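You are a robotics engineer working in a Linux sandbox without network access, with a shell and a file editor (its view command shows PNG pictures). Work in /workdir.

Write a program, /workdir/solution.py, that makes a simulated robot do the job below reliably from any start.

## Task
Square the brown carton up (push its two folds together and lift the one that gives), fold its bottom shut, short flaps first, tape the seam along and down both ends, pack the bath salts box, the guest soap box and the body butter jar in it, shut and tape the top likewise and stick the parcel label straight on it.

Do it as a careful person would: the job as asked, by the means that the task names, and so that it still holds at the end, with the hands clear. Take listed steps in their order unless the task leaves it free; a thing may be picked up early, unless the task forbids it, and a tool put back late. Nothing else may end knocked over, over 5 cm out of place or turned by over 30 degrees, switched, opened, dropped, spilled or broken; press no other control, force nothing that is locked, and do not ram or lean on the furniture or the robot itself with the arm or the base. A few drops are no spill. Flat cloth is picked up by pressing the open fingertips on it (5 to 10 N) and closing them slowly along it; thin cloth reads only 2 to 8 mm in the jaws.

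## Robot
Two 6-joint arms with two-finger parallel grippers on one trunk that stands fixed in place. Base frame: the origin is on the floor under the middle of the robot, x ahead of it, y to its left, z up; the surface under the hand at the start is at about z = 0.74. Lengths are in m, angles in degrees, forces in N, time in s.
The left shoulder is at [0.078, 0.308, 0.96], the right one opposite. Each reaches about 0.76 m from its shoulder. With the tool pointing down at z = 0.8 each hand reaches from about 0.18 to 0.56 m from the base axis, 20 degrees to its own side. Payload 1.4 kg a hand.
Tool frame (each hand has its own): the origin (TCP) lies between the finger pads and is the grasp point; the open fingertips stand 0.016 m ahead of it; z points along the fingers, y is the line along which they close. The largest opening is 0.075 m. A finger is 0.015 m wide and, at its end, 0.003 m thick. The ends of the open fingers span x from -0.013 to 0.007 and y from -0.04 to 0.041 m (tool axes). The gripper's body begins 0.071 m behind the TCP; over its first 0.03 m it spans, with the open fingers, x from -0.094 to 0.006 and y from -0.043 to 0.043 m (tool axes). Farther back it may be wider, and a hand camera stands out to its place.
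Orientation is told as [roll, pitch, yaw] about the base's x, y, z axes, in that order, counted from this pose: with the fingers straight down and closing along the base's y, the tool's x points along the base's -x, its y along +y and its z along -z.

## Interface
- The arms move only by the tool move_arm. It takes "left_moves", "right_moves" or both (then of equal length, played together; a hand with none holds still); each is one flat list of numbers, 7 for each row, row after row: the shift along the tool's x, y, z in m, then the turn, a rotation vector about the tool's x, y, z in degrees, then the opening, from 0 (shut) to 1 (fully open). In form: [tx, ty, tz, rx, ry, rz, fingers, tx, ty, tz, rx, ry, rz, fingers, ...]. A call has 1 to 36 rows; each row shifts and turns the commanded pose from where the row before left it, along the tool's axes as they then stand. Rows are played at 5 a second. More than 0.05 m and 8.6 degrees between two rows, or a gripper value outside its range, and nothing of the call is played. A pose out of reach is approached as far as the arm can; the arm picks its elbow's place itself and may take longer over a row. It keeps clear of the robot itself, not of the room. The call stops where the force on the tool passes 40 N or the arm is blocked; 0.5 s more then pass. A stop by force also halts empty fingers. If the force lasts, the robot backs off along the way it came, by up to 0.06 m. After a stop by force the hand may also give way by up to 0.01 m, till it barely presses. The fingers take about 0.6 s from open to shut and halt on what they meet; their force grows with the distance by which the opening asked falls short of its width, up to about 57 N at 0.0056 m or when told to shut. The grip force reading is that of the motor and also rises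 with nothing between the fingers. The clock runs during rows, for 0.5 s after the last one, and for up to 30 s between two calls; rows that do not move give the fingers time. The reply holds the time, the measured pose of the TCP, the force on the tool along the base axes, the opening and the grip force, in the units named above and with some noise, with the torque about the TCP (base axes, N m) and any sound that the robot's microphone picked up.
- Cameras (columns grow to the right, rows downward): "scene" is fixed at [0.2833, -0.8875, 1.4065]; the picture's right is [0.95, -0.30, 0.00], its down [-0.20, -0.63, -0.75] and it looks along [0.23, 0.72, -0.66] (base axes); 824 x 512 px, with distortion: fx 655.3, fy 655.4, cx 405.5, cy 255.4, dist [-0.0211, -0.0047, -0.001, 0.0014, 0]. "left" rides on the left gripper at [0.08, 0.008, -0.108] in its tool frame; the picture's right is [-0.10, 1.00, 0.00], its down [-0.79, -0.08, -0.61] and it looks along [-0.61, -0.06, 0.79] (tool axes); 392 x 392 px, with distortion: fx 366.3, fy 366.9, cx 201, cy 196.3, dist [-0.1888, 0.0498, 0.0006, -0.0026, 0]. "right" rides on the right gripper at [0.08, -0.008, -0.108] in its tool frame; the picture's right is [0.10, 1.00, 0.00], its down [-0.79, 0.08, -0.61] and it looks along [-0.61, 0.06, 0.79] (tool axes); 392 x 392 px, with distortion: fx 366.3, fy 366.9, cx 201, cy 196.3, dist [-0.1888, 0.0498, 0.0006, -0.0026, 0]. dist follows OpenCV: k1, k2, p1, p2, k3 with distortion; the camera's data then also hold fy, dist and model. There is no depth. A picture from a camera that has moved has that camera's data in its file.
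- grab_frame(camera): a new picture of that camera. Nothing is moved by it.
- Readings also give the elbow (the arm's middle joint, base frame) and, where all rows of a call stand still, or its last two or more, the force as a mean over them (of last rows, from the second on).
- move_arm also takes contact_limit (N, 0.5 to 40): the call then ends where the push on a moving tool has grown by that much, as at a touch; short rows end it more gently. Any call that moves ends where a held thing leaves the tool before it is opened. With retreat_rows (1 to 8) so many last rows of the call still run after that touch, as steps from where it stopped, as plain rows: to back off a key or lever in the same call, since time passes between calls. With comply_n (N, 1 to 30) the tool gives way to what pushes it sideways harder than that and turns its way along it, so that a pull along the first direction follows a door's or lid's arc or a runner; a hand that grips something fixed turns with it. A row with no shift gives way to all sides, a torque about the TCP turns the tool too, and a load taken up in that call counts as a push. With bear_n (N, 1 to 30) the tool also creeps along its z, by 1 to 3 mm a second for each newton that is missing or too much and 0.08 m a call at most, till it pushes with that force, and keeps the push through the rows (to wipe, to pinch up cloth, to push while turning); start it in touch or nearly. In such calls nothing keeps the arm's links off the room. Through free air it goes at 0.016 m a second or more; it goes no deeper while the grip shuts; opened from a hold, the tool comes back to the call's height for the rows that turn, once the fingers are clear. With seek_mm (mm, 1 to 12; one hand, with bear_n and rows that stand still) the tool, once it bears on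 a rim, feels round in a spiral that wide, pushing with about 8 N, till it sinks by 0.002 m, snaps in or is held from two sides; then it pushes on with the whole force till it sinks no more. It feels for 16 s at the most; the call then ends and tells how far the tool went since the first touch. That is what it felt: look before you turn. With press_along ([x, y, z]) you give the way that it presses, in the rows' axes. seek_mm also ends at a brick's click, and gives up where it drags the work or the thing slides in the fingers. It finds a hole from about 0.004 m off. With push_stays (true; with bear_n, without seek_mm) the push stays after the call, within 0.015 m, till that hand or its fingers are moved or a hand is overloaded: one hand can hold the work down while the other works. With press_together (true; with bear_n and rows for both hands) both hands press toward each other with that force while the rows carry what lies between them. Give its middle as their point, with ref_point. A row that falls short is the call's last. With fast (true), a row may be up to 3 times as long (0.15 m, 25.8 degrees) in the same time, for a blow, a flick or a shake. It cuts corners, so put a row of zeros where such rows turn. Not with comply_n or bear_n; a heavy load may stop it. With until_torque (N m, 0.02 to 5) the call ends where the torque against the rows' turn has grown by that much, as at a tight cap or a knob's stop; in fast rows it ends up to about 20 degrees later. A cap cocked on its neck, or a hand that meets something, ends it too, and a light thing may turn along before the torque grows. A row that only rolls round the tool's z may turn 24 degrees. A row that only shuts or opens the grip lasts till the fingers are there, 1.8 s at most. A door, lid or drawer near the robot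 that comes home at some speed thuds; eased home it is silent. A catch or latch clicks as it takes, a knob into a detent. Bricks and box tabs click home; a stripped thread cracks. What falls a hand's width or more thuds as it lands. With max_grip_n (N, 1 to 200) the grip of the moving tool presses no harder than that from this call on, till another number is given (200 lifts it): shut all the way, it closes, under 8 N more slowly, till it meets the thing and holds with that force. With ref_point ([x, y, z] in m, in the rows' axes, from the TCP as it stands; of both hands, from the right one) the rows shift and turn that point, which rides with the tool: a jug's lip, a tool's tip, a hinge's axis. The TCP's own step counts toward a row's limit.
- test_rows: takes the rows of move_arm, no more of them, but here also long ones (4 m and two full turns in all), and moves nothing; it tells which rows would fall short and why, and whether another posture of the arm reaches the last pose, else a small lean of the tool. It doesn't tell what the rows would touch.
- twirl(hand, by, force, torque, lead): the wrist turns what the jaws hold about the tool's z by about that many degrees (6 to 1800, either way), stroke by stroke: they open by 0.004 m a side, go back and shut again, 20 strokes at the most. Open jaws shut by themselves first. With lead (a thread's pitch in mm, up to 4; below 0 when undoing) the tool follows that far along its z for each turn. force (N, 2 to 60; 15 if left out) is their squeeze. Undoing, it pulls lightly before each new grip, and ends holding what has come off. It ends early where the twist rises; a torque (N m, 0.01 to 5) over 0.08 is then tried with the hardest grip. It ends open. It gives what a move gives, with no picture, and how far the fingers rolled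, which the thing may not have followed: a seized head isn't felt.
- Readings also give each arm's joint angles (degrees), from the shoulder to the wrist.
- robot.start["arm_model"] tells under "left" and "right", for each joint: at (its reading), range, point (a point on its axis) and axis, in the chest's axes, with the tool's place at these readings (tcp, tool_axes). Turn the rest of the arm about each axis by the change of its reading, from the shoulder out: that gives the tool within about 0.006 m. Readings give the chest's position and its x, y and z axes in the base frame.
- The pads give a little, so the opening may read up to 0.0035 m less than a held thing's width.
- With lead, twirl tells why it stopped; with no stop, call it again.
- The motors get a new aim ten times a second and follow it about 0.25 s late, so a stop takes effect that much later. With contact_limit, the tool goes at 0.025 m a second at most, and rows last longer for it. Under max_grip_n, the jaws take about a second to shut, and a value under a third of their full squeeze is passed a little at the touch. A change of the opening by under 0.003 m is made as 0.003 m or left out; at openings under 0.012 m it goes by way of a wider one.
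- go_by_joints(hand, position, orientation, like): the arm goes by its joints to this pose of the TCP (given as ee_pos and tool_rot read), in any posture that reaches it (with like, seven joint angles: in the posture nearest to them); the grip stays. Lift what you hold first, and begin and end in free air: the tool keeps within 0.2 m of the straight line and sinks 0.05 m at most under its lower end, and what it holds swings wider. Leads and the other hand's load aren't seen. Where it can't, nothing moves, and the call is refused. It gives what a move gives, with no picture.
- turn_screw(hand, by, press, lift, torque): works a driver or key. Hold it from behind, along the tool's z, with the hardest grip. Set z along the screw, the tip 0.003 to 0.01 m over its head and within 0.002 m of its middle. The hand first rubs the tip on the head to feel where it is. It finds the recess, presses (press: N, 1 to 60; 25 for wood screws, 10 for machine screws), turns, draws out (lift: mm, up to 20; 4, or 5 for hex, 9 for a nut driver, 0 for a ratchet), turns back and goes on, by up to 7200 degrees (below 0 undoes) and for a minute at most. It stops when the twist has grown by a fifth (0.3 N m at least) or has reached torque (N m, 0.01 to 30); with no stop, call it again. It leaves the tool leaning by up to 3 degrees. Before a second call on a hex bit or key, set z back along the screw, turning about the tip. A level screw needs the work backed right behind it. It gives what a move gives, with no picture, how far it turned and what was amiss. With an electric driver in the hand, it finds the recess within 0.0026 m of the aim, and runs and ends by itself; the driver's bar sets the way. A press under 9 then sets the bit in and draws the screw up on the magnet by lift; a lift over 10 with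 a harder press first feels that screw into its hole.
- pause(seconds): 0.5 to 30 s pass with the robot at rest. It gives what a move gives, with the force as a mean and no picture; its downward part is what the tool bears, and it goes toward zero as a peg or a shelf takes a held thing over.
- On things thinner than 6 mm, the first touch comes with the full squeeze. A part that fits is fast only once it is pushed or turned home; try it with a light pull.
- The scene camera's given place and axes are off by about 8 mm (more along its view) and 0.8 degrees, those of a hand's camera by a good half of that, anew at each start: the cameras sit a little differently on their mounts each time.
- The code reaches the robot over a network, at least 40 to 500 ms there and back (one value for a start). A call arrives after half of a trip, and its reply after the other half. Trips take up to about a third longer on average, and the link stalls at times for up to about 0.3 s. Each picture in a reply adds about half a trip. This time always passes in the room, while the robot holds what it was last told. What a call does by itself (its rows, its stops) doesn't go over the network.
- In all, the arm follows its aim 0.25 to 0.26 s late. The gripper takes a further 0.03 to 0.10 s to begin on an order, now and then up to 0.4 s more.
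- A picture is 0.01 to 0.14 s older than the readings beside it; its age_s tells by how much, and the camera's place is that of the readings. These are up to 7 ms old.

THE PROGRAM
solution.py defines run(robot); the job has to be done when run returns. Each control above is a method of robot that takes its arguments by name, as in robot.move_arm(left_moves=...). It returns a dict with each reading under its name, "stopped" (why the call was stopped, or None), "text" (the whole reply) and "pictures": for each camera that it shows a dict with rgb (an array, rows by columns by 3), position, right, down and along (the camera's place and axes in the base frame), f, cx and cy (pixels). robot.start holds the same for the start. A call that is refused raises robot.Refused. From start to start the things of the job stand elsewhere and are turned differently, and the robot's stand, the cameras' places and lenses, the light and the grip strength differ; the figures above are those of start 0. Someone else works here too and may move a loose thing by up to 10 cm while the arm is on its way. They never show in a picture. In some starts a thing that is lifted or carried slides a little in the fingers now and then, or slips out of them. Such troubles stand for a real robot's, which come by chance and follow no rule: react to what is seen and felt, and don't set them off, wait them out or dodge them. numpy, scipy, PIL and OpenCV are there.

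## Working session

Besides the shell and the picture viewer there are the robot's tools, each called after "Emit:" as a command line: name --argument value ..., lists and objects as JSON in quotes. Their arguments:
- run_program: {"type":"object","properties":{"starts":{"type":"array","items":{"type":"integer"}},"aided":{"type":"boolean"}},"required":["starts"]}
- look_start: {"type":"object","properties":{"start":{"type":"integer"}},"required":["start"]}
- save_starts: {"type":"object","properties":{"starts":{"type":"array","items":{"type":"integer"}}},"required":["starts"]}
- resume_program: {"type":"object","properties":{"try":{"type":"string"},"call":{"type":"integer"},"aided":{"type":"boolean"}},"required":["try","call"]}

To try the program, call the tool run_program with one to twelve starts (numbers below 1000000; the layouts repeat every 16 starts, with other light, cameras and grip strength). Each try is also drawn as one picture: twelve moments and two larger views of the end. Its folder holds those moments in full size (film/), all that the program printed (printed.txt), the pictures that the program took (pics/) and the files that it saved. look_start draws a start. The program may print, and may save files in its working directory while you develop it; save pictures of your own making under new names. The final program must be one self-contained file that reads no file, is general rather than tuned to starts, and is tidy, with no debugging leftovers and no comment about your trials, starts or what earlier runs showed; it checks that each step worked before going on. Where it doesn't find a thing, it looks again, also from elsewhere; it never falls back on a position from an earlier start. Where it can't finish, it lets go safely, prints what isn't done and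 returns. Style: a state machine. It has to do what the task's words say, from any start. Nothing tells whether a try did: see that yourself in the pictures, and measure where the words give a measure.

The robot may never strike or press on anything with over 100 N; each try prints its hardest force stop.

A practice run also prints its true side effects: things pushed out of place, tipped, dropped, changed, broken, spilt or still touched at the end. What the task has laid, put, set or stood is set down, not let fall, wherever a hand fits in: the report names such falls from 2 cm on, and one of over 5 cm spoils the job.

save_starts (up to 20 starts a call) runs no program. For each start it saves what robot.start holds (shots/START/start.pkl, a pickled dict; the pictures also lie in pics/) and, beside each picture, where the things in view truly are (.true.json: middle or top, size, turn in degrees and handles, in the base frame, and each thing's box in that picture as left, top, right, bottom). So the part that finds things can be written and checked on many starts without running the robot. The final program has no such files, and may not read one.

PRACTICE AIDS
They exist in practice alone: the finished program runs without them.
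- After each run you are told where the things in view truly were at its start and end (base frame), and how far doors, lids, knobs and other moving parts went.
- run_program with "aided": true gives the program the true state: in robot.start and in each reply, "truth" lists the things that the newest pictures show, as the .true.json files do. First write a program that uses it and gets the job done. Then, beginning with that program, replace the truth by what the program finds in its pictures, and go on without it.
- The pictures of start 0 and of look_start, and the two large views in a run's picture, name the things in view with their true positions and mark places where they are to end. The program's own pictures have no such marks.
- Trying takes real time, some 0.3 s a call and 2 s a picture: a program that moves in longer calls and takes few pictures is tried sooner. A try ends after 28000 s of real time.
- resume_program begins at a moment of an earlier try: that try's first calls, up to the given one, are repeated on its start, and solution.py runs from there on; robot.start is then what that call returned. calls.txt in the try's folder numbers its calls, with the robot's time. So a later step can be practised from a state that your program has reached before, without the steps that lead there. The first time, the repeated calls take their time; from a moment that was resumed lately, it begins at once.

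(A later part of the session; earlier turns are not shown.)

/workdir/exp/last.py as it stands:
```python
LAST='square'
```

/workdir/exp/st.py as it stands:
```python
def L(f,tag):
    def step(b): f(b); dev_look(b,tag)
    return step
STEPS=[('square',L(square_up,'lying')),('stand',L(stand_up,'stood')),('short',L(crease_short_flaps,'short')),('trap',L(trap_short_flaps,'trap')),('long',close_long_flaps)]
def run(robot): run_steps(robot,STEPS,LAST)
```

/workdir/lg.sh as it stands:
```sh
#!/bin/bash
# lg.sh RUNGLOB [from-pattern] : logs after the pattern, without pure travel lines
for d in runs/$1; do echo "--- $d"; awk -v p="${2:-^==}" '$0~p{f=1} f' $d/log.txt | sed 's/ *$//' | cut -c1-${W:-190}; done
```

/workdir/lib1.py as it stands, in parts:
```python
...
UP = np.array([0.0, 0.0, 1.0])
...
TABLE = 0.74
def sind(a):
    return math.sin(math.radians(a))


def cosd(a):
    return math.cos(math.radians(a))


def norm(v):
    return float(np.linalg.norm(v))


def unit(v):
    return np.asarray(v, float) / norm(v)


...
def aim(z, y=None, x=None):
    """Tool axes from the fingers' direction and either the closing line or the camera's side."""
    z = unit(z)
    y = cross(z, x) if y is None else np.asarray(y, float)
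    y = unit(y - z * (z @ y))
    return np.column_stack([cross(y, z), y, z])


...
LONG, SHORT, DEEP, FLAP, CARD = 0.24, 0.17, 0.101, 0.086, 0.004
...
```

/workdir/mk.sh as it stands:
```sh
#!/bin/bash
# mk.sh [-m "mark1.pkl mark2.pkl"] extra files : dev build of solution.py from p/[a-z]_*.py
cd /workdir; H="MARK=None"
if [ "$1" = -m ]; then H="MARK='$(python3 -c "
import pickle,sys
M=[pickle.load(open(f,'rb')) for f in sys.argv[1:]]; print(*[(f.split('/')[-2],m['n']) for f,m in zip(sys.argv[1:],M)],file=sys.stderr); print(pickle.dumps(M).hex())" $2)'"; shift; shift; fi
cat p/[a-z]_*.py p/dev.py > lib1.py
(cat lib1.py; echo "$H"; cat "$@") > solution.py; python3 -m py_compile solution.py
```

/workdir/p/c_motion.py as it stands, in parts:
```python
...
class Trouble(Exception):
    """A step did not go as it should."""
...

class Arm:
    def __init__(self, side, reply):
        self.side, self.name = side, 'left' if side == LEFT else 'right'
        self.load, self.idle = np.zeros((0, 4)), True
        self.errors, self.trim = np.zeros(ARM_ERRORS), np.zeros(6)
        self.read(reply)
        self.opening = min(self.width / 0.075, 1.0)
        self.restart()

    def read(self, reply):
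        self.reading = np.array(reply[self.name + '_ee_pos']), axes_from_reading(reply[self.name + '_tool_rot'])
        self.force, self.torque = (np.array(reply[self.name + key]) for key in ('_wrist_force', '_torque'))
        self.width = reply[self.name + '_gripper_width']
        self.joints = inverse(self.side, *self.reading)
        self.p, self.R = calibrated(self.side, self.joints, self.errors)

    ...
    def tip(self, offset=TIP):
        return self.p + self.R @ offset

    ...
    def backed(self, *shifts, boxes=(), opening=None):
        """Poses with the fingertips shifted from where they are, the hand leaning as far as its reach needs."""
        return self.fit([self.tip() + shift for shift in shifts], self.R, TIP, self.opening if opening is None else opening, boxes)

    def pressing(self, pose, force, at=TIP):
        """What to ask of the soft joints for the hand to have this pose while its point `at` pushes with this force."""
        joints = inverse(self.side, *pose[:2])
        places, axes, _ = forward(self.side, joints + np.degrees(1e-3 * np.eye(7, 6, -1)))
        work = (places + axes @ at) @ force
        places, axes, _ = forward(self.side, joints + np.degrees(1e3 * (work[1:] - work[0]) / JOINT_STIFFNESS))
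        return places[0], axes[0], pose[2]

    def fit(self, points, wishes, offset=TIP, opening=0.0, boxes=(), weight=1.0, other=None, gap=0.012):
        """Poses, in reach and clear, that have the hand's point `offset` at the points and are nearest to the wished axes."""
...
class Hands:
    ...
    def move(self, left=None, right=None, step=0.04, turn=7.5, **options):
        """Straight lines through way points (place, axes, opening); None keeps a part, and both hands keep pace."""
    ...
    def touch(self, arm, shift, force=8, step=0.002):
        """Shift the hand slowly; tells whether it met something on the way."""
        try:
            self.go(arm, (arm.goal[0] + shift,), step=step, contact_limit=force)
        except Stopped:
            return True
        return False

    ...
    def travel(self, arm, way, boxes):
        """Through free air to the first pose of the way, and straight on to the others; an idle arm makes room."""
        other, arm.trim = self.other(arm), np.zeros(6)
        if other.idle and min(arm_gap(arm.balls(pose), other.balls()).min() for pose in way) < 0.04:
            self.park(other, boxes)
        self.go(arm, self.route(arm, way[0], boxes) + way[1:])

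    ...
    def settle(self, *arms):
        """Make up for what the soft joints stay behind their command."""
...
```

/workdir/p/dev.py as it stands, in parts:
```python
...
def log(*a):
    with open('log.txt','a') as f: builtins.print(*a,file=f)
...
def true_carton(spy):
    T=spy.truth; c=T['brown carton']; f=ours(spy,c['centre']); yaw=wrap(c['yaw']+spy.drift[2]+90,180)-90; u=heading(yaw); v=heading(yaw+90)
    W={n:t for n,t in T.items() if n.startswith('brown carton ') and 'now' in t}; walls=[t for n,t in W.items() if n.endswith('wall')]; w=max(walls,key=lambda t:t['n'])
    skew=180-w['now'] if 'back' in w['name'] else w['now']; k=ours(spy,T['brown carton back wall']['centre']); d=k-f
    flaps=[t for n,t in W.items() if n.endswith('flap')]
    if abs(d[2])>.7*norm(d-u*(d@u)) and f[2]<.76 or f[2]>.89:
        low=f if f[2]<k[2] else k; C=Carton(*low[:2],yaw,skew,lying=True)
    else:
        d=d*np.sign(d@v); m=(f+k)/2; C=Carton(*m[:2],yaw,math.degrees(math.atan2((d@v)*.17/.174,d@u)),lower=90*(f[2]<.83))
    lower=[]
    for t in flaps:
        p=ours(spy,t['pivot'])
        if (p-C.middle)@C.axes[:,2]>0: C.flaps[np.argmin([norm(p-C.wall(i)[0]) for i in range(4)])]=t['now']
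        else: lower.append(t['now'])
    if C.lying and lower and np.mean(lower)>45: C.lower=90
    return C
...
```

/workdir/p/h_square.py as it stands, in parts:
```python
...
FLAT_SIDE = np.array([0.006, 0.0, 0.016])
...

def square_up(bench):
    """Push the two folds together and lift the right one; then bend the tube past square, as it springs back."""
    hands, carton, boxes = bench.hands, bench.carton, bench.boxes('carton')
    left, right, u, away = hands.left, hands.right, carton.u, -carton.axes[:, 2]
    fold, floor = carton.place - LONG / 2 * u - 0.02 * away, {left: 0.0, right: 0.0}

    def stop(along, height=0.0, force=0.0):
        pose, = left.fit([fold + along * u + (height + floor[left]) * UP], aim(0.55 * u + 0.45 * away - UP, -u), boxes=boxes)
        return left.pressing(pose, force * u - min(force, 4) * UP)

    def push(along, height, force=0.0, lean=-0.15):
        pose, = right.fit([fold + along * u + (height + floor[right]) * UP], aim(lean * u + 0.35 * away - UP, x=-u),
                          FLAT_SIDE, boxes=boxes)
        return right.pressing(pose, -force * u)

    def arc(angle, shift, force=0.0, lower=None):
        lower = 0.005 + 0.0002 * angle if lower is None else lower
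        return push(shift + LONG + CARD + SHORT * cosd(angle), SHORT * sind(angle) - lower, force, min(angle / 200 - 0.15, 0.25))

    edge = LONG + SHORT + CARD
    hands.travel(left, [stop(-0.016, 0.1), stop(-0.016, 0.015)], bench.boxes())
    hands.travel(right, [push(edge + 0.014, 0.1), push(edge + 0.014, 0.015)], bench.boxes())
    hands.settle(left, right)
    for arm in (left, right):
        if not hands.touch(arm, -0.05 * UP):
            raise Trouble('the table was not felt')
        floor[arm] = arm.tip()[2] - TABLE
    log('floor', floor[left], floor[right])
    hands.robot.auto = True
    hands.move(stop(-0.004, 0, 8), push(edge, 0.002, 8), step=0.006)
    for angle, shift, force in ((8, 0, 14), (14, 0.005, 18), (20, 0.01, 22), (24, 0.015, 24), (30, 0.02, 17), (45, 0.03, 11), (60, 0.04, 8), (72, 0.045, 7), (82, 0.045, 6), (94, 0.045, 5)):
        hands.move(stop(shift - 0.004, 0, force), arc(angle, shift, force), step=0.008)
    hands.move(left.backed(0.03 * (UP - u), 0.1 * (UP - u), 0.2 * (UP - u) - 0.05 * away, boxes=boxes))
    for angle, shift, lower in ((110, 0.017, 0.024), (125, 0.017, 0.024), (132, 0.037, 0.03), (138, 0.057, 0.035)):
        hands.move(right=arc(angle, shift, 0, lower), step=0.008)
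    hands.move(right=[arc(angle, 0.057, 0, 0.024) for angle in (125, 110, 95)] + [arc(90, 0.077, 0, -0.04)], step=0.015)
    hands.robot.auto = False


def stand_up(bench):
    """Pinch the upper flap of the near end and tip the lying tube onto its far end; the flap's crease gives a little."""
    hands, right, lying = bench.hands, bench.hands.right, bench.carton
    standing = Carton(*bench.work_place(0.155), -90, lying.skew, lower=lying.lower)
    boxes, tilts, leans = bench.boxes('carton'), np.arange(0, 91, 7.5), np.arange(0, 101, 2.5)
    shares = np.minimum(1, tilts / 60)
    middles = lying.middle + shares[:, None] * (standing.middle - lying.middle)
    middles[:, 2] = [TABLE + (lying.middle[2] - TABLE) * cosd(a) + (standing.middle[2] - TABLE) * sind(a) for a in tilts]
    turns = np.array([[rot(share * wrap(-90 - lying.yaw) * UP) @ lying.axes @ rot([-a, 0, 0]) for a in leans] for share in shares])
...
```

```bash
cd /workdir && for r in 006_start8 007_start8 008_start8 009_start8 010_start8 033_start5; do echo == $r; grep -v '!!' runs/$r/log.txt | head -16 | cut -c1-170; done
```

```text
== 006_start8
#1 t4.1 L p[ 0.4779 -0.0469  0.9041] e[-3.  1.  1.] rpy[-27. -24.   0.] eR[ 0.1  0.5 -0.6] f[-7.4  4.7 -1.2] w0.0 gf41.4 R p[ 0.4864 -0.489   0.8804] e[-8. 11.  5.] rpy[ 
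#2 t5.7 L p[ 0.4787 -0.0463  0.7737] e[-2.  2.  1.] rpy[-26. -23.   0.] eR[0.6 0.9 0.4] f[-0.4 -0.3  2.9] w0.0 gf41.8 R p[ 0.488  -0.4874  0.7911] e[-6. 13. 16.] rpy[  0.
#3 t6.7 L p[ 0.4828 -0.0489  0.7748] e[ 2. -1.  2.] rpy[-27. -24.   1.] eR[-0.1 -0.1  0.4] f[-1.3  1.1  3. ] w0.0 gf42.0 R p[ 0.4881 -0.4872  0.7909] e[-6. 13. 16.] rpy[ 
#6 t9.1 L p[ 0.4831 -0.0485  0.753 ] e[ 2. -1.  2.] rpy[-26. -24.   1.] eR[0.1 0.2 0.4] f[-4.4  2.4  3.8] w0.0 gf40.9 R p[ 0.4851 -0.4843  0.7823] e[-9. 16. 28.] rpy[  0.
   carton [0.489, -0.187, 0.742] -89.0 0 bbf=0 btf=0 bw=178 fbf=0 ftf=0 lbf=0 ltf=0 lw=2 rbf=-0 rtf=-0 rw=2
#8 t12.0 R p[ 0.495  -0.4584  0.7676] e[ 1.  5. 12.] rpy[  2.  10. -85.] eR[ 2.7 -1.  -0.2] f[-9.   5.   2.4] w0.0601 gf0.2 stopped in row 7 (right hand): the force on th
   carton [0.49, -0.185, 0.746] -90.0 2 bbf=0 btf=0 bw=178 fbf=0 ftf=0 lbf=0 ltf=0 lw=2 rbf=0 rtf=-0 rw=2
#12 t14.6 R p[ 0.4927 -0.4591  0.7807] e[-1. -1. -2.] rpy[ -0.  11. -88.] eR[-0.2  0.4  1. ] f[ 2.4 -1.7 -0.2] w0.0601 gf0.0  ['stops so far: 1, the hardest at 40 N']
   carton [0.49, -0.185, 0.742] -90.0 0 bbf=0 btf=0 bw=178 fbf=0 ftf=0 lbf=0 ltf=0 lw=2 rbf=0 rtf=-0 rw=2
#14 t16.4 R p[ 0.4932 -0.4535  0.8042] e[-0. -2. -6.] rpy[ -0.  13. -88.] eR[-0.6  0.3  0.7] f[ 0.2  0.  -2.8] w0.0601 gf0.1  ['stops so far: 1, the hardest at 40 N']
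   carton [0.49, -0.185, 0.742] -90.0 0 bbf=0 btf=0 bw=178 fbf=0 ftf=0 lbf=0 ltf=0 lw=2 rbf=0 rtf=-0 rw=2
#16 t18.7 R p[ 0.492  -0.4348  0.8418] e[-1. -2. -6.] rpy[ -0.  18. -88.] eR[-0.5  0.4  0.8] f[-0.1 -0.5 -2.3] w0.0601 gf0.0  ['stops so far: 1, the hardest at 40 N']
   carton [0.49, -0.185, 0.742] -90.0 0 bbf=0 btf=0 bw=178 fbf=0 ftf=0 lbf=0 ltf=0 lw=2 rbf=0 rtf=-0 rw=2
#18 t20.9 R p[ 0.4918 -0.4069  0.8723] e[-1. -2. -7.] rpy[ -1.  21. -88.] eR[-0.6  0.5  0.8] f[ 1.6 -1.4 -2.4] w0.0601 gf0.1  ['stops so far: 1, the hardest at 40 N']
   carton [0.49, -0.185, 0.742] -90.0 0 bbf=0 btf=0 bw=178 fbf=0 ftf=0 lbf=0 ltf=0 lw=2 rbf=0 rtf=-0 rw=2
#20 t23.4 R p[ 0.4909 -0.3579  0.9017] e[-1. -2. -5.] rpy[ -1.  26. -88.] eR[-0.7  0.4  0.8] f[ 9.3 -4.  -0.3] w0.0601 gf0.0  ['stops so far: 1, the hardest at 40 N']
== 007_start8
#1 t3.7 L p[ 0.4503 -0.0462  0.8739] e[-5.  2.  1.] rpy[-26. -24.  -0.] eR[ 0.6  0.6 -0.9] f[-5.   3.1 -0.4] w0.0 gf41.4 R p[ 0.4598 -0.4995  0.8746] e[-5.  0.  0.] rpy[ 
#2 t5.1 L p[ 0.4488 -0.0458  0.7739] e[-7.  3.  1.] rpy[-25. -23.   0.] eR[ 1.   1.3 -0.4] f[-0.2 -0.4  2.9] w0.0 gf41.8 R p[ 0.4592 -0.498   0.7765] e[-5.  2.  2.] rpy[ 
#3 t6.8 L p[ 0.4516 -0.0494  0.7521] e[-4. -1.  5.] rpy[-27. -23.   0.] eR[-0.1  0.8 -0.6] f[-6.7  6.4 10.3] w0.0 gf41.9 R p[ 0.4625 -0.5003  0.7558] e[-2. -0.  5.] rpy[ 
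   carton [0.489, -0.187, 0.742] -89.0 0 bbf=0 btf=0 bw=178 fbf=0 ftf=0 lbf=0 ltf=0 lw=2 rbf=-0 rtf=-0 rw=2
#5 t9.4 R p[ 0.4672 -0.4831  0.7551] e[  3. -20.   3.] rpy[ 20.   0. -88.] eR[-4.8 -0.5 -0.6] f[-5.1 -8.6 12.9] w0.0 gf41.6  
   carton [0.489, -0.186, 0.742] -89.0 0 bbf=0 btf=0 bw=178 fbf=0 ftf=0 lbf=0 ltf=0 lw=2 rbf=-0 rtf=-0 rw=2
#9 t11.9 R p[ 0.4655 -0.4683  0.7639] e[ 2. -8. -5.] rpy[ 19.   4. -87.] eR[-2.9 -0.  -0.5] f[ 0.  -1.2 -4.3] w0.0 gf41.6  
   carton [0.491, -0.173, 0.744] -90.0 1 bbf=0 btf=0 bw=178 fbf=0 ftf=0 lbf=0 ltf=0 lw=2 rbf=-0 rtf=-0 rw=2
#11 t13.4 R p[ 0.4663 -0.4678  0.7779] e[ 2. -9. -5.] rpy[ 19.   6. -87.] eR[-2.7  0.1 -1.1] f[ 2.1 -3.3 -3.5] w0.0 gf42.1  
   carton [0.491, -0.173, 0.748] -90.0 3 bbf=0 btf=0 bw=178 fbf=0 ftf=0 lbf=0 ltf=0 lw=2 rbf=-0 rtf=-0 rw=2
#13 t15.3 R p[ 0.4681 -0.465   0.804 ] e[  4. -13.  -6.] rpy[ 20.   8. -86.] eR[-3.9 -0.1 -1.3] f[ 0.9 -4.6 -3.4] w0.0 gf41.8  
   carton [0.491, -0.172, 0.755] -90.0 6 bbf=0 btf=0 bw=178 fbf=0 ftf=0 lbf=0 ltf=0 lw=2 rbf=-0 rtf=-0 rw=2
#15 t17.5 R p[ 0.4722 -0.4576  0.839 ] e[  8. -24.  -8.] rpy[ 20.  10. -85.] eR[-6.6 -0.9 -1.9] f[ 0.5 -7.8 -0.9] w0.0 gf41.6  
   carton [0.493, -0.171, 0.765] -89.0 11 bbf=0 btf=0 bw=178 fbf=0 ftf=0 lbf=0 ltf=0 lw=2 rbf=-0 rtf=-0 rw=2
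#17 t19.8 R p[ 0.4804 -0.446   0.8671] e[ 17. -41. -11.] rpy[ 23.   9. -83.] eR[-11.6  -3.4  -2.1] f[  3.8 -15.3   2.1] w0.0 gf41.6  
   carton [0.495, -0.166, 0.774] -88.0 16 bbf=0 btf=0 bw=178 fbf=0 ftf=0 lbf=0 ltf=0 lw=2 rbf=-0 rtf=-0 rw=2
== 008_start8
#1 t3.9 L p[ 0.4582 -0.0441  0.8705] e[-3.  4. -1.] rpy[-35. -24.  -0.] eR[ 1.   0.4 -0.5] f[-4.9  2.6  0. ] w0.0 gf41.4 R p[ 0.4653 -0.499   0.8745] e[-4.  1. -0.] rpy[ 
#2 t5.3 L p[ 0.456  -0.0452  0.7711] e[-5.  3. -1.] rpy[-35. -23.   0.] eR[ 1.1  1.1 -0.2] f[ 0.2 -0.2  2.8] w0.0 gf41.8 R p[ 0.4642 -0.4978  0.7764] e[-5.  2.  2.] rpy[ 
#3 t7.2 L p[ 0.4666 -0.0538  0.7528] e[ 5. -6. 13.] rpy[-38. -26.   2.] eR[-1.7 -1.4 -0.1] f[-5.4  4.1 16.6] w0.0 gf41.9 R p[ 0.4684 -0.5003  0.7572] e[-1. -0.  2.] rpy[ 
#4 t9.2 R p[ 0.4718 -0.4771  0.756 ] e[  3. -12.   0.] rpy[ 20.   2. -87.] eR[-2.9 -0.4 -0.2] f[ 1.1 -7.2  3.7] w0.0 gf41.6  
   carton [0.489, -0.183, 0.742] -89.0 0 bbf=0 btf=0 bw=178 fbf=0 ftf=0 lbf=0 ltf=0 lw=2 rbf=-0 rtf=-0 rw=2
#6 t11.0 R p[ 0.4743 -0.4737  0.7667] e[  6. -14.  -3.] rpy[ 20.   2. -88.] eR[-3.3 -1.  -0.3] f[ 5.3 -8.7 -3. ] w0.0 gf41.3  
   carton [0.49, -0.18, 0.745] -89.0 1 bbf=0 btf=0 bw=178 fbf=0 ftf=0 lbf=0 ltf=0 lw=2 rbf=-0 rtf=-0 rw=2
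L p[ 0.4678 -0.0548  0.7534] e[ 7. -7. 14.] rpy[-38. -26.   2.] eR[-2.  -1.7 -0.2] f[-4.2  2.3 14.8] w0.0 gf41.9
#9 t13.1 R p[ 0.474  -0.4718  0.7663] e[  5. -19.  -3.] rpy[ 20.   0. -88.] eR[-4.7 -0.8 -0.8] f[  4.4 -10.4  -3.1] w0.0 gf42.1  
   carton [0.49, -0.18, 0.745] -89.0 1 bbf=0 btf=0 bw=178 fbf=0 ftf=0 lbf=0 ltf=0 lw=2 rbf=-0 rtf=-0 rw=2
L p[ 0.4679 -0.0549  0.7536] e[ 7. -7. 14.] rpy[-38. -26.   2.] eR[-2.  -1.7 -0.1] f[-4.   2.4 14.9] w0.0 gf40.8
#12 t15.1 R p[ 0.4755 -0.4696  0.7665] e[  7. -24.  -3.] rpy[ 20.  -1. -89.] eR[-5.8 -0.9 -1.3] f[  4.  -11.9  -3.2] w0.0 gf41.5  
   carton [0.49, -0.18, 0.745] -89.0 1 bbf=0 btf=0 bw=178 fbf=0 ftf=0 lbf=0 ltf=0 lw=2 rbf=-0 rtf=-0 rw=2
L p[ 0.4681 -0.0547  0.7536] e[ 7. -7. 14.] rpy[-38. -26.   2.] eR[-2.  -1.7 -0.1] f[-3.6  3.9 14.9] w0.0 gf41.6
#15 t17.1 R p[ 0.4771 -0.4673  0.767 ] e[  9. -28.  -3.] rpy[ 20.  -2. -89.] eR[-6.9 -1.3 -1.6] f[  4.  -13.7  -3.2] w0.0 gf41.6  
   carton [0.49, -0.18, 0.745] -89.0 1 bbf=0 btf=0 bw=178 fbf=0 ftf=0 lbf=0 ltf=0 lw=2 rbf=-0 rtf=-0 rw=2
== 009_start8
#1 t3.9 L p(456,-47,873) e(-5,3,0) eR(0,1,-1) f(-5,3,0) w0 R p(466,-500,874) e(-3,0,0) eR(-1,1,1) f(-5,4,-1) w0  
#2 t5.3 L p(455,-48,773) e(-6,3,0) eR(1,1,-1) f(0,0,3) w0 R p(465,-498,776) e(-4,3,2) eR(0,1,0) f(-1,0,2) w0  
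#3 t7.2 L p(456,-51,750) e(-4,-1,9) eR(-1,1,-1) f(-6,9,18) w0 R p(468,-500,758) e(-2,1,2) eR(0,1,0) f(-3,2,6) w0  
#4 t9.6 R p(474,-473,756) e(5,-18,0) eR(-4,-1,-1) f(-1,-9,7) w0  
   carton (490,-180,742) -89.0 0 bw=178 lw=2 rw=2
#6 t12.2 L p(458,-51,750) e(-3,-1,9) eR(-1,1,-1) f(-6,11,19) w0 R p(481,-462,779) e(12,-36,-5) eR(-9,-2,-2) f(5,-16,-2) w0  
   carton (491,-173,749) -88.0 3 bw=178 lw=2 rw=2
#8 t13.8 L p(462,-52,751) e(1,3,10) eR(0,1,0) f(-10,16,21) w0 R p(481,-460,780) e(16,-43,-4) eR(-11,-2,-3) f(3,-18,-2) w0  
   carton (492,-172,749) -88.0 3 bw=178 lw=2 rw=2
#10 t15.4 L p(465,-51,751) e(4,7,10) eR(0,0,1) f(-8,18,22) w0 R p(480,-458,780) e(18,-50,-4) eR(-13,-3,-4) f(3,-20,-2) w0  
   carton (492,-171,749) -88.0 4 bw=178 lw=2 rw=2
#12 t17.0 L p(467,-51,751) e(6,11,10) eR(1,0,1) f(-8,21,25) w0 R p(478,-456,781) e(19,-57,-3) eR(-14,-3,-4) f(2,-21,-2) w0  
   carton (493,-171,749) -89.0 4 bw=178 lw=2 rw=2
#14 t18.7 L p(468,-52,751) e(7,15,10) eR(2,0,1) f(-9,24,28) w0 R p(477,-453,783) e(22,-63,-1) eR(-16,-4,-5) f(1,-24,1) w0  
   carton (494,-170,742) -89.0 0 bw=168 lw=12 rw=2
== 010_start8
#5 t13.3 L p(470,-52,750) e(9,16,9) eR(3,-1,1) f(-8,21,28) w0 R p(478,-452,787) e(23,-66,-2) eR(-16,-4,-5) f(2,-25,2) w0  
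   carton (497,-171,742) -89.0 0 bw=167 lw=13 rw=13
#7 t15.7 L p(473,-49,753) e(12,1,5) eR(0,-2,2) f(5,0,4) w0 R p(478,-460,791) e(10,-24,-3) eR(-6,-1,-2) f(-5,-3,2) w0  
   carton (497,-171,744) -90.0 1 bw=169 lw=11 rw=13
#9 t17.5 R p(477,-457,813) e(9,-26,-10) eR(-7,0,-3) f(2,-8,-3) w0  
   carton (496,-171,750) -90.0 4 bw=169 lw=11 rw=13
#11 t19.8 R p(478,-432,852) e(11,-23,-7) eR(-7,-1,-1) f(2,-9,2) w0  
   carton (497,-172,742) -90.0 0 bw=142 lw=38 rw=13
#13 t22.0 R p(473,-388,882) e(6,-10,-4) eR(-3,-1,0) f(5,-6,0) w0  
   carton (495,-173,742) -90.0 0 bw=122 lw=58 rw=58
#15 t24.2 R p(466,-347,900) e(1,-6,-6) eR(-2,0,0) f(5,-5,-1) w0  
   carton (493,-173,758) -91.0 8 bw=118 lw=62 rw=62
#17 t26.4 R p(465,-304,909) e(1,-4,-6) eR(-2,0,0) f(4,-5,0) w0  
   carton (494,-163,792) -90.0 25 bw=134 lw=46 rw=46
#19 t28.1 R p(474,-289,908) e(10,-18,-6) eR(-4,-1,-4) f(1,-12,4) w0  
   carton (500,-161,793) -88.0 25 bbf=5 bw=122 fbf=2 lw=58 rbf=-3 rw=58
== 033_start5
   carton (518,-149,742) -100.0 0 btf=-1 bw=103 fbf=1 lbf=1 ltf=1 lw=77 rw=77
#23 t39.7 R p(301,-250,844) e(-31,9,6) eR(0,16,4) f(-1,-2,13) w45 stopped in row 24 (right hand): the force on the tool passed its limit at 164 N (the readings are from a
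#26 t41.3 R p(300,-251,842) e(-45,2,21) eR(0,1,0) f(-3,-1,20) w45  ["right hand out of reach, approached as far as the arm can: row 1 (row 1: the arm would meet the robot
#28 t44.8 R p(301,-252,842) e(0,0,0) eR(0,0,0) f(0,1,15) w0  
44.7
   carton (518,-149,742) -100.0 0 btf=-1 bw=103 fbf=1 lbf=1 ltf=1 lw=77 rw=77
MARK pinched 29
#30 t46.3 R p(354,-257,882) e(3,-2,1) eR(0,-1,-2) f(-3,0,-2) w0  
   carton (519,-148,742) -99.0 0 btf=-1 bw=103 fbf=1 lbf=1 ltf=1 lw=77 rw=77
     [ 0.01 -0.13 -0.06] 44.6
#32 t47.7 R p(364,-259,936) e(3,-3,3) eR(1,-2,-2) f(0,0,-5) w0  
   carton (527,-152,742) -97.0 0 bbf=-1 btf=-1 bw=104 fbf=1 lbf=1 ltf=1 lw=76 rw=76
     [ 0.02 -0.09 -0.06] 45.0
#34 t48.9 R p(383,-263,987) e(9,-4,5) eR(0,-4,-2) f(-2,1,-3) w0  
   carton (527,-152,742) -97.0 0 bbf=-1 btf=-1 bw=104 fbf=1 lbf=1 ltf=1 lw=76 rw=76
     [-0.03 -0.04 -0.07] 44.6
```

View /workdir/runs/076_start5/film.png

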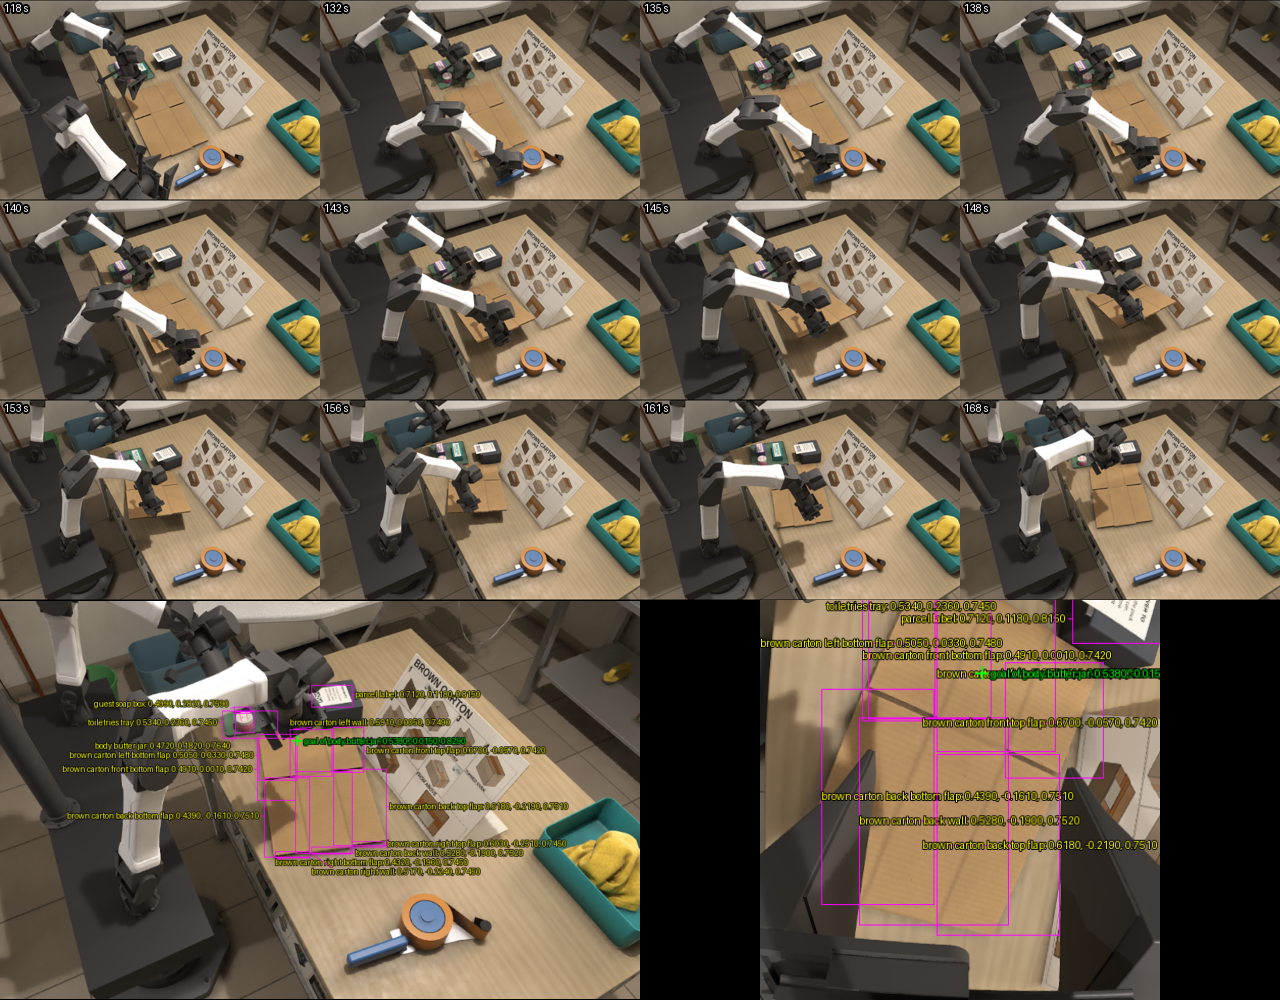

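```bash
cd /workdir && python3 - <<'E'
s=open('p/h_square.py').read()
a=s.index('def square_up'); b=s.index('def stand_up')
s=s[:a]+'''def square_up(bench):
    """Push the two folds together and lift the right one; then bend the tube past square, as it springs back.

    The flat carton opens only if the left fingertip's corner pushes near the table and the right finger overhangs.
    """
    hands, carton, boxes = bench.hands, bench.carton, bench.boxes('carton')
    left, right, u, away = hands.left, hands.right, carton.u, -carton.axes[:, 2]
    fold, floor = carton.place - LONG / 2 * u - 0.02 * away, {left: 0.0, right: 0.0}

    def stop(along, force=0.0):
        pose, = left.fit([fold + along * u + floor[left] * UP], aim(0.55 * u + 0.4 * away - UP, x=0.15 * u - away), boxes=boxes)
        return left.pressing(pose, force * u - min(1.5 * force, 12) * UP)

    def push(angle, shift, force=0.0, lower=None):
        lower = 0.005 + 0.0002 * angle if lower is None else lower
        point = fold + (shift + LONG + SHORT * cosd(angle)) * u + (CARD + SHORT * sind(angle) - lower + floor[right]) * UP
        lean = math.tan(math.radians(min(5 + 0.41 * angle, 20)))
        pose, = right.fit([point], aim(lean * u + 0.35 * away - UP, x=-u), FLAT_SIDE, boxes=boxes)
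        return right.pressing(pose, -force * unit(u + (lean - 0.09) * UP))

    for arm, pose in ((left, stop(-0.016)), (right, push(0, 0.016, lower=CARD))):
        hands.travel(arm, [raised(pose, 0.1), raised(pose, 0.015)], bench.boxes())
    hands.settle(left, right)
    for arm in (left, right):
        if not hands.touch(arm, -0.05 * UP):
            raise Trouble('the table was not felt')
        floor[arm] = arm.tip()[2] - TABLE
    log('floor', floor[left], floor[right])
    hands.robot.auto = True
    hands.move(stop(-0.004, 8), push(0, 0, 8, lower=0.003), step=0.006)
    for angle, shift, force in ((8, 0, 10), (14, 0.0, 12), (16, 0.0, 16), (16, 0.0, 20), (16, 0.005, 24), (20, 0.01, 28), (30, 0.02, 20), (45, 0.03, 11)):
        hands.move(stop(shift - 0.004, force), push(angle, shift, force), step=0.008)
    log('gap', norm(left.tip() - right.tip()))
    if norm(left.tip() - right.tip()) > 0.402:
        raise Trouble('the carton stays flat')
    for angle, shift, force in ((60, 0.04, 8), (72, 0.045, 7), (82, 0.045, 6), (94, 0.045, 5)):
        hands.move(stop(shift - 0.004, force), push(angle, shift, force), step=0.008)
    hands.move(left.backed(0.03 * (UP - u), 0.1 * (UP - u), 0.2 * (UP - u) - 0.05 * away, boxes=boxes))
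    for angle, shift, lower in ((110, 0.021, 0.028), (125, 0.021, 0.028), (132, 0.041, 0.034), (138, 0.061, 0.039)):
        hands.move(right=push(angle, shift, 0, lower), step=0.008)
    hands.move(right=[push(angle, 0.061, 0, 0.028) for angle in (125, 110, 95)] + [push(90, 0.081, 0, -0.04)], step=0.015)
    hands.robot.auto = False


'''+s[b:]
open('p/h_square.py','w').write(s)
s=open('p/c_motion.py').read()
s=s.replace('''class Arm:''','''def raised(pose, height):
    return (pose[0] + height * UP, *pose[1:])


class Arm:''')
open('p/c_motion.py','w').write(s)
s=open('p/dev.py').read()
s=s.replace("if abs(d[2])>.7*norm(d-u*(d@u)) and f[2]<.76 or f[2]>.89:","if abs(d[2])>.7*norm(d-u*(d@u)) and f[2]<.76 or f[2]>.89 or skew<25:")
open('p/dev.py','w').write(s)
E
./mk.sh -m "runs/072_start5/mark_survey.pkl runs/072_start6/mark_survey.pkl runs/072_start13/mark_survey.pkl" exp/st.py exp/last.py; python3 exp/plan.py square_up | sed 's/floor.*//'
```

```text
square_up
  0 
  1 
  2 #1lslack2-35 #2lslack2-19 #3lslack2-10 #3lroom-8 #4lroom-9 #4arms-1 #5lroom-9 #5arms-1 #6lroom-16 #6arms-8 #7lroom-16 #7arms-8 #8lroom-15 #8arms-7 #9lroom-13 #9arms-5 #10lroom-10 #10arms-2 #11lroom-7 #12lroom-4 #13lroom-8 #14lroom-15 #14arms-7 #15lslack2-2 #15lroom-15 #15arms-7 #16lroom-17 #16arms-9 #17lroom-17 #17arms-9 #18lroom-15 #18arms-7 
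  3 
  4 
  5 #6lroom-1 
  6 
  7 
  8 #6lroom-3 #7lroom-1 
  9 
  10 
  11 
  12 
  13 #2lslack2-27 #3lslack2-5 #8lroom-1 #16lroom-7 #17lroom-7 #18lroom-6 #19lroom-4 
  14 
  15 ('072_start5', 81) ('072_start6', 81) ('072_start13', 88)
```

Emit:
resume_program --try "072_start5" --call 81 --aided true

```text
start 5: the program ran to its end; ended at 147 s after 28 calls; force stops 1, the hardest at 40 N; side effects: pc carton right is still touched; pc carton left is still touched; picture: runs/077_start5/film.png
truly, at the start (base frame, m): brown carton middle [0.511, -0.173, 0.742], turned -94.0 degrees; bath salts box middle [0.54, 0.1, 0.763], turned -90.0 degrees; brown carton inside top [0.466, -0.17, 0.828], turned -94.0 degrees; guest soap box middle [0.445, 0.142, 0.759], turned -90.0 degrees; body butter jar middle [0.445, 0.045, 0.764], turned -90.0 degrees; parcel label middle [0.684, 0.07, 0.815], turned -90.0 degrees; brown carton left bottom flap middle [0.424, -0.132, 0.749], turned to 0.0 degrees (shut 90.0, open 0.0); brown carton front bottom flap middle [0.417, -0.166, 0.742], turned to 0.0 degrees (shut 90.0, open 0.0); brown carton back bottom flap middle [0.406, -0.336, 0.752], turned to 0.0 degrees (shut 90.0, open 0.0); brown carton left wall middle [0.513, -0.138, 0.749], turned to 2.0 degrees (shut 90.0, open 0.0); brown carton right bottom flap middle [0.408, -0.371, 0.745], turned to -0.0 degrees (shut 90.0, open 0.0); brown carton back wall middle [0.5, -0.342, 0.752], turned to 178.0 degrees (shut 90.0, open 0.0); brown carton right wall middle [0.497, -0.377, 0.745], turned to 2.0 degrees (shut 90.0, open 0.0); brown carton left top flap middle [0.603, -0.144, 0.749], turned to 0.0 degrees (shut 90.0, open 0.0); brown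 carton front top flap middle [0.605, -0.179, 0.742], turned to 0.0 degrees (shut 90.0, open 0.0); toiletries tray middle [0.49, 0.1, 0.745], turned -90.0 degrees
truly, at the end (base frame, m): brown carton middle [0.515, -0.178, 0.743], turned -95.0 degrees; bath salts box middle [0.54, 0.1, 0.763], turned -90.0 degrees; brown carton inside top [0.471, -0.173, 0.83], turned -95.0 degrees; guest soap box middle [0.445, 0.142, 0.759], turned -90.0 degrees; body butter jar middle [0.445, 0.045, 0.764], turned -90.0 degrees; parcel label middle [0.684, 0.07, 0.815], turned -90.0 degrees; brown carton left wall middle [0.521, -0.112, 0.81], turned to 49.2 degrees (shut 90.0, open 0.0); brown carton right wall middle [0.5, -0.354, 0.81], turned to 49.2 degrees (shut 90.0, open 0.0); brown carton left bottom flap middle [0.432, -0.104, 0.811], turned to 0.0 degrees (shut 90.0, open 0.0); brown carton right bottom flap middle [0.41, -0.346, 0.811], turned to -0.0 degrees (shut 90.0, open 0.0); brown carton back wall middle [0.506, -0.287, 0.877], turned to 130.8 degrees (shut 90.0, open 0.0); brown carton back bottom flap middle [0.412, -0.279, 0.878], turned to 0.0 degrees (shut 90.0, open 0.0); brown carton left top flap middle [0.611, -0.12, 0.81], turned to 0.0 degrees (shut 90.0, open 0.0); brown carton front bottom flap middle [0.422, -0.17, 0.744], turned to 0.0 degrees (shut 90.0, open 0.0); toiletries tray middle [0.49, 0.1, 0.745], turned -90.0 degrees; brown carton right top flap middle [0.589, -0.362, 0.81], turned to -0.0 degrees (shut 90.0, open 0.0)
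truly, parts that move: brown carton left bottom flap turns from 90 (shut) to 0 (open) degrees: 0 at the start, 0 to 0 on the way, 0 at the end; brown carton front bottom flap turns from 90 (shut) to 0 (open) degrees: 0 at the start, 0 to 0 on the way, 0 at the end; brown carton back bottom flap turns from 90 (shut) to 0 (open) degrees: 0 at the start, 0 to 0 on the way, 0 at the end; brown carton left wall turns from 90 (shut) to 0 (open) degrees: 2 at the start, 2 to 49.4 on the way, 49.2 at the end; brown carton right bottom flap turns from 90 (shut) to 0 (open) degrees: -0 at the start, -0 to -0 on the way, -0 at the end; brown carton back wall turns from 90 (shut) to 0 (open) degrees: 178 at the start, 130.6 to 178 on the way, 130.8 at the end; brown carton right wall turns from 90 (shut) to 0 (open) degrees: 2 at the start, 2 to 49.4 on the way, 49.2 at the end; brown carton left top flap turns from 90 (shut) to 0 (open) degrees: 0 at the start, 0 to 0 on the way, 0 at the end
```

```bash
cd /workdir && ./lg.sh "077*" floor
```

```text
--- runs/077_start5
floor -0.0008780788985695009 0.004493585132644529
#90 L(496,-31,737)e(10,10,8)f(5,10,17)w0 R(479,-442,744)e(5,-11,-2)f(1,-6,-1)w0 lie(517,-151,-94,2)(0,0,0,0)
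#92 L(496,-32,737)e(10,14,6)f(6,11,15)w0 R(479,-441,762)e(7,-18,-2)f(3,-8,-3)w0 lie(517,-151,-94,2)(0,0,0,0)
#94 L(496,-32,737)e(10,20,2)f(-5,18,16)w0 R(479,-438,780)e(9,-25,-1)f(2,-10,-2)w0 lie(517,-150,-94,2)(0,0,0,0)
#96 L(496,-33,738)e(10,28,-4)f(-4,19,16)w0 R(478,-436,783)e(12,-37,-2)f(-2,-12,-2)w0 lie(517,-150,-94,2)(0,0,0,0)
#98 L(495,-35,738)e(10,37,-10)f(-6,24,15)w0 R(477,-435,783)e(15,-47,-3)f(0,-17,-1)w0 lie(516,-150,-94,2)(0,0,0,0)
#100 L(494,-37,738)e(11,49,-16)f(1,26,17)w0 R(475,-434,783)e(17,-55,-5)f(-2,-14,2)w0 lie(516,-150,-94,2)(0,0,0,0)
#102 L(494,-43,739)e(16,56,-23)f(9,28,15)w0 R(474,-431,792)e(22,-62,-5)f(-2,-22,2)w0 lie(516,-155,-94,19)(0,0,0,0)
#104 L(495,-50,738)e(14,41,-9)f(-4,28,20)w0 R(481,-432,819)e(20,-41,4)f(1,-16,3)w0 lie(518,-165,-94,29)(0,0,0,0)
#106 L(495,-50,736)e(14,26,5)f(-3,24,24)w0 R(482,-419,850)e(11,-16,1)f(0,-7,0)w0 lie(518,-167,-94,41)(0,0,0,0)
gap 0.38647219858279575
#108 L(498,-45,738)e(17,32,13)f(-2,6,8)w0 R(481,-402,872)e(5,-14,-3)f(1,-2,2)w0 lie(517,-168,-94,49)(0,0,0,0) stopped in row 4 (left hand): F at 40 N
TROUBLE square stopped in row 4 (left hand): the force on the tool passed its limit at 40 N (the readings are from after the stop); the commanded pose is now the measured one
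MARK trouble 108
```

```bash
cd /workdir && python3 - <<'E'
s=open('p/h_square.py').read()
s=s.replace("""    def stop(along, force=0.0):
        pose, = left.fit([fold + along * u + floor[left] * UP], aim(0.55 * u + 0.4 * away - UP, x=0.15 * u - away), boxes=boxes)
        return left.pressing(pose, force * u - min(1.5 * force, 12) * UP)
""","""    def stop(shift, force=0.0, weight=0.0):
        pose, = left.fit([fold + (shift - 0.004) * u + floor[left] * UP], aim(0.55 * u + 0.4 * away - UP, x=0.15 * u - away),
                         boxes=boxes)
        return left.pressing(pose, force * u - weight * UP)
""")
s=s.replace("min(5 + 0.41 * angle, 20)","min(7 + 0.41 * angle, 20)").replace("(lean - 0.09)","(lean - 0.12)")
s=s.replace("(left, stop(-0.016))","(left, stop(-0.009))")
a=s.index("    hands.move(stop(-0.004, 8)"); b=s.index("    hands.move(left.backed(0.03")
s=s[:a]+"""    hands.move(stop(-0.009, 6, 5), push(0, -0.009, 6, lower=0.003), step=0.006)
    for angle, force in ((8, 10), (14, 12), (16, 16), (16, 20), (16, 24), (20, 28), (30, 22)):
        hands.move(stop(-0.009, force, 9), push(angle, -0.009, force), step=0.008)
    hands.move(stop(-0.005, 11, 2), push(45, -0.005, 11), step=0.008)
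    log('gap', norm(left.tip() - right.tip()))
    if norm(left.tip() - right.tip()) > 0.398:
        raise Trouble('the carton stays flat')
    for angle, shift, force in ((55, 0.015, 8), (65, 0.035, 7), (75, 0.05, 7), (85, 0.05, 6), (94, 0.05, 5)):
        hands.move(stop(shift, force), push(angle, shift, force), step=0.008)
"""+s[b:]
open('p/h_square.py','w').write(s)
E
./mk.sh -m "runs/072_start5/mark_survey.pkl runs/072_start6/mark_survey.pkl runs/072_start13/mark_survey.pkl" exp/st.py exp/last.py
```

```text
('072_start5', 81) ('072_start6', 81) ('072_start13', 88)
```

Emit:
resume_program --try "072_start13" --call 88 --aided true

```text
start 13: the program ran to its end; ended at 216 s after 54 calls; force stops 0; side effects: none; picture: runs/078_start13/film.png
truly, at the start (base frame, m): brown carton middle [0.538, -0.282, 0.742], turned -82.0 degrees; bath salts box middle [0.559, -0.007, 0.763], turned -87.0 degrees; brown carton inside top [0.494, -0.288, 0.828], turned -82.0 degrees; guest soap box middle [0.462, 0.031, 0.759], turned -87.0 degrees; body butter jar middle [0.466, -0.066, 0.764], turned -87.0 degrees; parcel label middle [0.676, -0.039, 0.815], turned -87.0 degrees; brown carton left bottom flap middle [0.444, -0.259, 0.749], turned to 0.0 degrees (shut 90.0, open 0.0); brown carton front bottom flap middle [0.445, -0.295, 0.742], turned to 0.0 degrees (shut 90.0, open 0.0); brown carton left wall middle [0.533, -0.247, 0.749], turned to 2.0 degrees (shut 90.0, open 0.0); brown carton back bottom flap middle [0.469, -0.463, 0.752], turned to 0.0 degrees (shut 90.0, open 0.0); brown carton right bottom flap middle [0.477, -0.497, 0.745], turned to -0.0 degrees (shut 90.0, open 0.0); brown carton left top flap middle [0.622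, -0.234, 0.749], turned to 0.0 degrees (shut 90.0, open 0.0); toiletries tray middle [0.509, -0.009, 0.745], turned -87.0 degrees; brown carton back wall middle [0.562, -0.45, 0.752], turned to 178.0 degrees (shut 90.0, open 0.0); brown carton front top flap middle [0.631, -0.269, 0.742], turned to 0.0 degrees (shut 90.0, open 0.0); brown carton right wall middle [0.567, -0.485, 0.745], turned to 2.0 degrees (shut 90.0, open 0.0)
truly, at the end (base frame, m): brown carton middle [0.544, -0.239, 0.742], turned -87.0 degrees; bath salts box middle [0.559, -0.007, 0.763], turned -87.0 degrees; brown carton inside top [0.5, -0.242, 0.828], turned -87.0 degrees; guest soap box middle [0.462, 0.031, 0.759], turned -87.0 degrees; body butter jar middle [0.466, -0.066, 0.764], turned -87.0 degrees; parcel label middle [0.676, -0.039, 0.815], turned -87.0 degrees; brown carton left wall middle [0.542, -0.204, 0.749], turned to 2.0 degrees (shut 90.0, open 0.0); brown carton front bottom flap middle [0.45, -0.245, 0.742], turned to 0.1 degrees (shut 90.0, open 0.0); brown carton left bottom flap middle [0.452, -0.209, 0.749], turned to 0.0 degrees (shut 90.0, open 0.0); brown carton left top flap middle [0.632, -0.199, 0.749], turned to 0.0 degrees (shut 90.0, open 0.0); brown carton front top flap middle [0.638, -0.234, 0.742], turned to 0.0 degrees (shut 90.0, open 0.0); brown carton back wall middle [0.554, -0.409, 0.752], turned to 178.0 degrees (shut 90.0, open 0.0); brown carton back bottom flap middle [0.46, -0.414, 0.752], turned to 0.0 degrees (shut 90.0, open 0.0); brown carton right wall middle [0.556, -0.444, 0.745], turned to 2.0 degrees (shut 90.0, open 0.0); brown carton right bottom flap middle [0.466, -0.449, 0.745], turned to -0.0 degrees (shut 90.0, open 0.0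); toiletries tray middle [0.509, -0.009, 0.745], turned -87.0 degrees
truly, parts that move: brown carton left bottom flap turns from 90 (shut) to 0 (open) degrees: 0 at the start, 0 to 0 on the way, 0 at the end; brown carton front bottom flap turns from 90 (shut) to 0 (open) degrees: 0 at the start, 0 to 0.1 on the way, 0.1 at the end; brown carton left wall turns from 90 (shut) to 0 (open) degrees: 2 at the start, 2 to 2 on the way, 2 at the end; brown carton back bottom flap turns from 90 (shut) to 0 (open) degrees: 0 at the start, 0 to 0 on the way, 0 at the end; brown carton right bottom flap turns from 90 (shut) to 0 (open) degrees: -0 at the start, -0 to -0 on the way, -0 at the end; brown carton left top flap turns from 90 (shut) to 0 (open) degrees: 0 at the start, 0 to 0 on the way, 0 at the end; brown carton back wall turns from 90 (shut) to 0 (open) degrees: 178 at the start, 178 to 178 on the way, 178 at the end; brown carton front top flap turns from 90 (shut) to 0 (open) degrees: 0 at the start, 0 to 0 on the way, 0 at the end
```

```bash
cd /workdir && ./lg.sh "078*"
```

```text
--- runs/078_start13
== square
#90 L(500,-142,755)e(-3,2,0)f(-1,0,1)w0 lie(545,-273,-81,2)(0,0,0,0)
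#91 R(566,-581,756)e(-6,2,-1)f(0,0,3)w0 lie(545,-273,-81,2)(0,0,0,0)
#93 L(503,-144,755)e(-1,0,0)f(-6,7,0)w0 R(573,-583,756)e(0,0,-1)f(-2,0,1)w0 lie(545,-273,-81,2)(0,0,0,0)
#94 L(502,-141,744)e(-3,3,39)f(8,-9,-1)w0 lie(545,-273,-81,2)(0,0,0,0) stopped in row 7 (left hand): the force on the tool changed by as much as was asked; the commanded pose now lies on the
#95 R(573,-583,747)e(0,0,40)f(-8,5,3)w0 lie(545,-273,-81,2)(0,0,0,0) stopped in row 9 (right hand): the force on the tool changed by as much as was asked; the commanded pose now lies on the 
floor 0.0037110611948326655 0.006755939924401377
#97 L(507,-160,752)e(5,-4,7)f(-10,10,3)w0 R(564,-540,747)e(3,-4,1)f(-9,6,2)w0 lie(550,-241,-84,2)(0,0,0,0)
#99 L(504,-165,751)e(5,-2,7)f(-9,10,2)w0 R(557,-525,758)e(2,-7,-6)f(9,-9,-2)w0 lie(550,-229,-86,2)(0,0,0,0)
#101 L(505,-171,755)e(4,-1,6)f(-7,6,2)w0 R(551,-508,773)e(1,-1,-6)f(9,-5,-2)w0 lie(550,-229,-86,2)(0,0,0,0)
#103 L(503,-183,759)e(1,1,0)f(4,-3,-2)w0 R(542,-492,776)e(0,-2,-6)f(10,-6,-2)w0 lie(550,-229,-86,2)(0,0,0,0)
#105 L(508,-198,774)e(3,0,3)f(0,0,2)w0 R(535,-477,777)e(-1,-2,-5)f(9,-6,-3)w0 lie(550,-229,-86,2)(0,0,0,0)
#107 L(508,-210,781)e(2,1,0)f(6,-6,0)w0 R(530,-462,781)e(1,-2,-2)f(-6,4,0)w0 lie(550,-229,-86,2)(0,0,0,0)
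#109 L(509,-222,793)e(3,2,-1)f(0,0,0)w0 R(520,-445,787)e(0,-3,-5)f(9,-6,-2)w0 lie(550,-229,-86,2)(0,0,0,0)
#111 L(508,-211,781)e(3,-5,5)f(7,-7,-2)w0 R(524,-449,805)e(-2,3,-4)f(8,-5,-1)w0 lie(550,-229,-86,2)(0,0,0,0)
#113 L(507,-184,765)e(-2,-2,-1)f(9,-10,-3)w0 R(540,-470,841)e(-3,3,-6)f(1,-1,-3)w0 lie(550,-229,-86,2)(0,0,0,0)
gap 0.29770557119320024
#115 L(519,-197,773)e(6,-4,8)f(-9,8,2)w0 R(550,-480,862)e(1,1,-5)f(0,-1,-3)w0 lie(550,-229,-86,2)(0,0,0,0)
#117 L(522,-218,776)e(7,-7,14)f(-6,7,3)w0 R(552,-479,876)e(2,1,-5)f(1,-2,-4)w0 lie(550,-229,-86,2)(0,0,0,0)
#119 L(516,-225,766)e(0,-1,3)f(1,-1,1)w0 R(550,-466,886)e(2,1,-3)f(8,-4,0)w0 lie(550,-229,-86,2)(0,0,0,0)
#121 L(518,-224,764)e(2,-3,4)f(4,-5,0)w0 R(542,-440,889)e(-3,3,-4)f(8,-3,1)w0 lie(550,-229,-86,2)(0,0,0,0)
#123 L(517,-222,759)e(2,-4,2)f(6,-6,-2)w0 R(541,-419,889)e(-2,1,-4)f(8,-4,0)w0 lie(550,-229,-86,2)(0,0,0,0)
#125 L(445,-36,965)e(8,-3,5)f(3,-3,1)w0 lie(550,-229,-86,2)(0,0,0,0)
#127 R(536,-361,881)e(-2,2,-4)f(8,-2,0)w0 lie(550,-229,-86,2)(0,0,0,0)
#129 R(529,-324,859)e(-2,0,-5)f(7,-1,1)w0 lie(550,-229,-86,2)(0,0,0,0)
#131 R(531,-327,845)e(-1,1,0)f(0,1,3)w0 lie(550,-229,-86,2)(0,0,0,0)
#133 R(533,-334,827)e(-1,1,0)f(-1,0,2)w0 lie(550,-229,-86,2)(0,0,0,0)
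#135 R(560,-481,965)e(3,-2,2)f(-9,3,-3)w0 lie(550,-229,-86,2)(0,0,0,0)
#137 R(520,-257,919)e(2,-2,-1)f(0,0,2)w74 lie(550,-229,-86,2)(0,0,0,0)
#138 L(468,-115,971)e(-1,1,2)f(0,0,3)w75 lie(550,-229,-86,2)(0,0,0,0)
LOOK lying lie(550,-229,-86,2)(0,0,0,0)
MARK square 142
```

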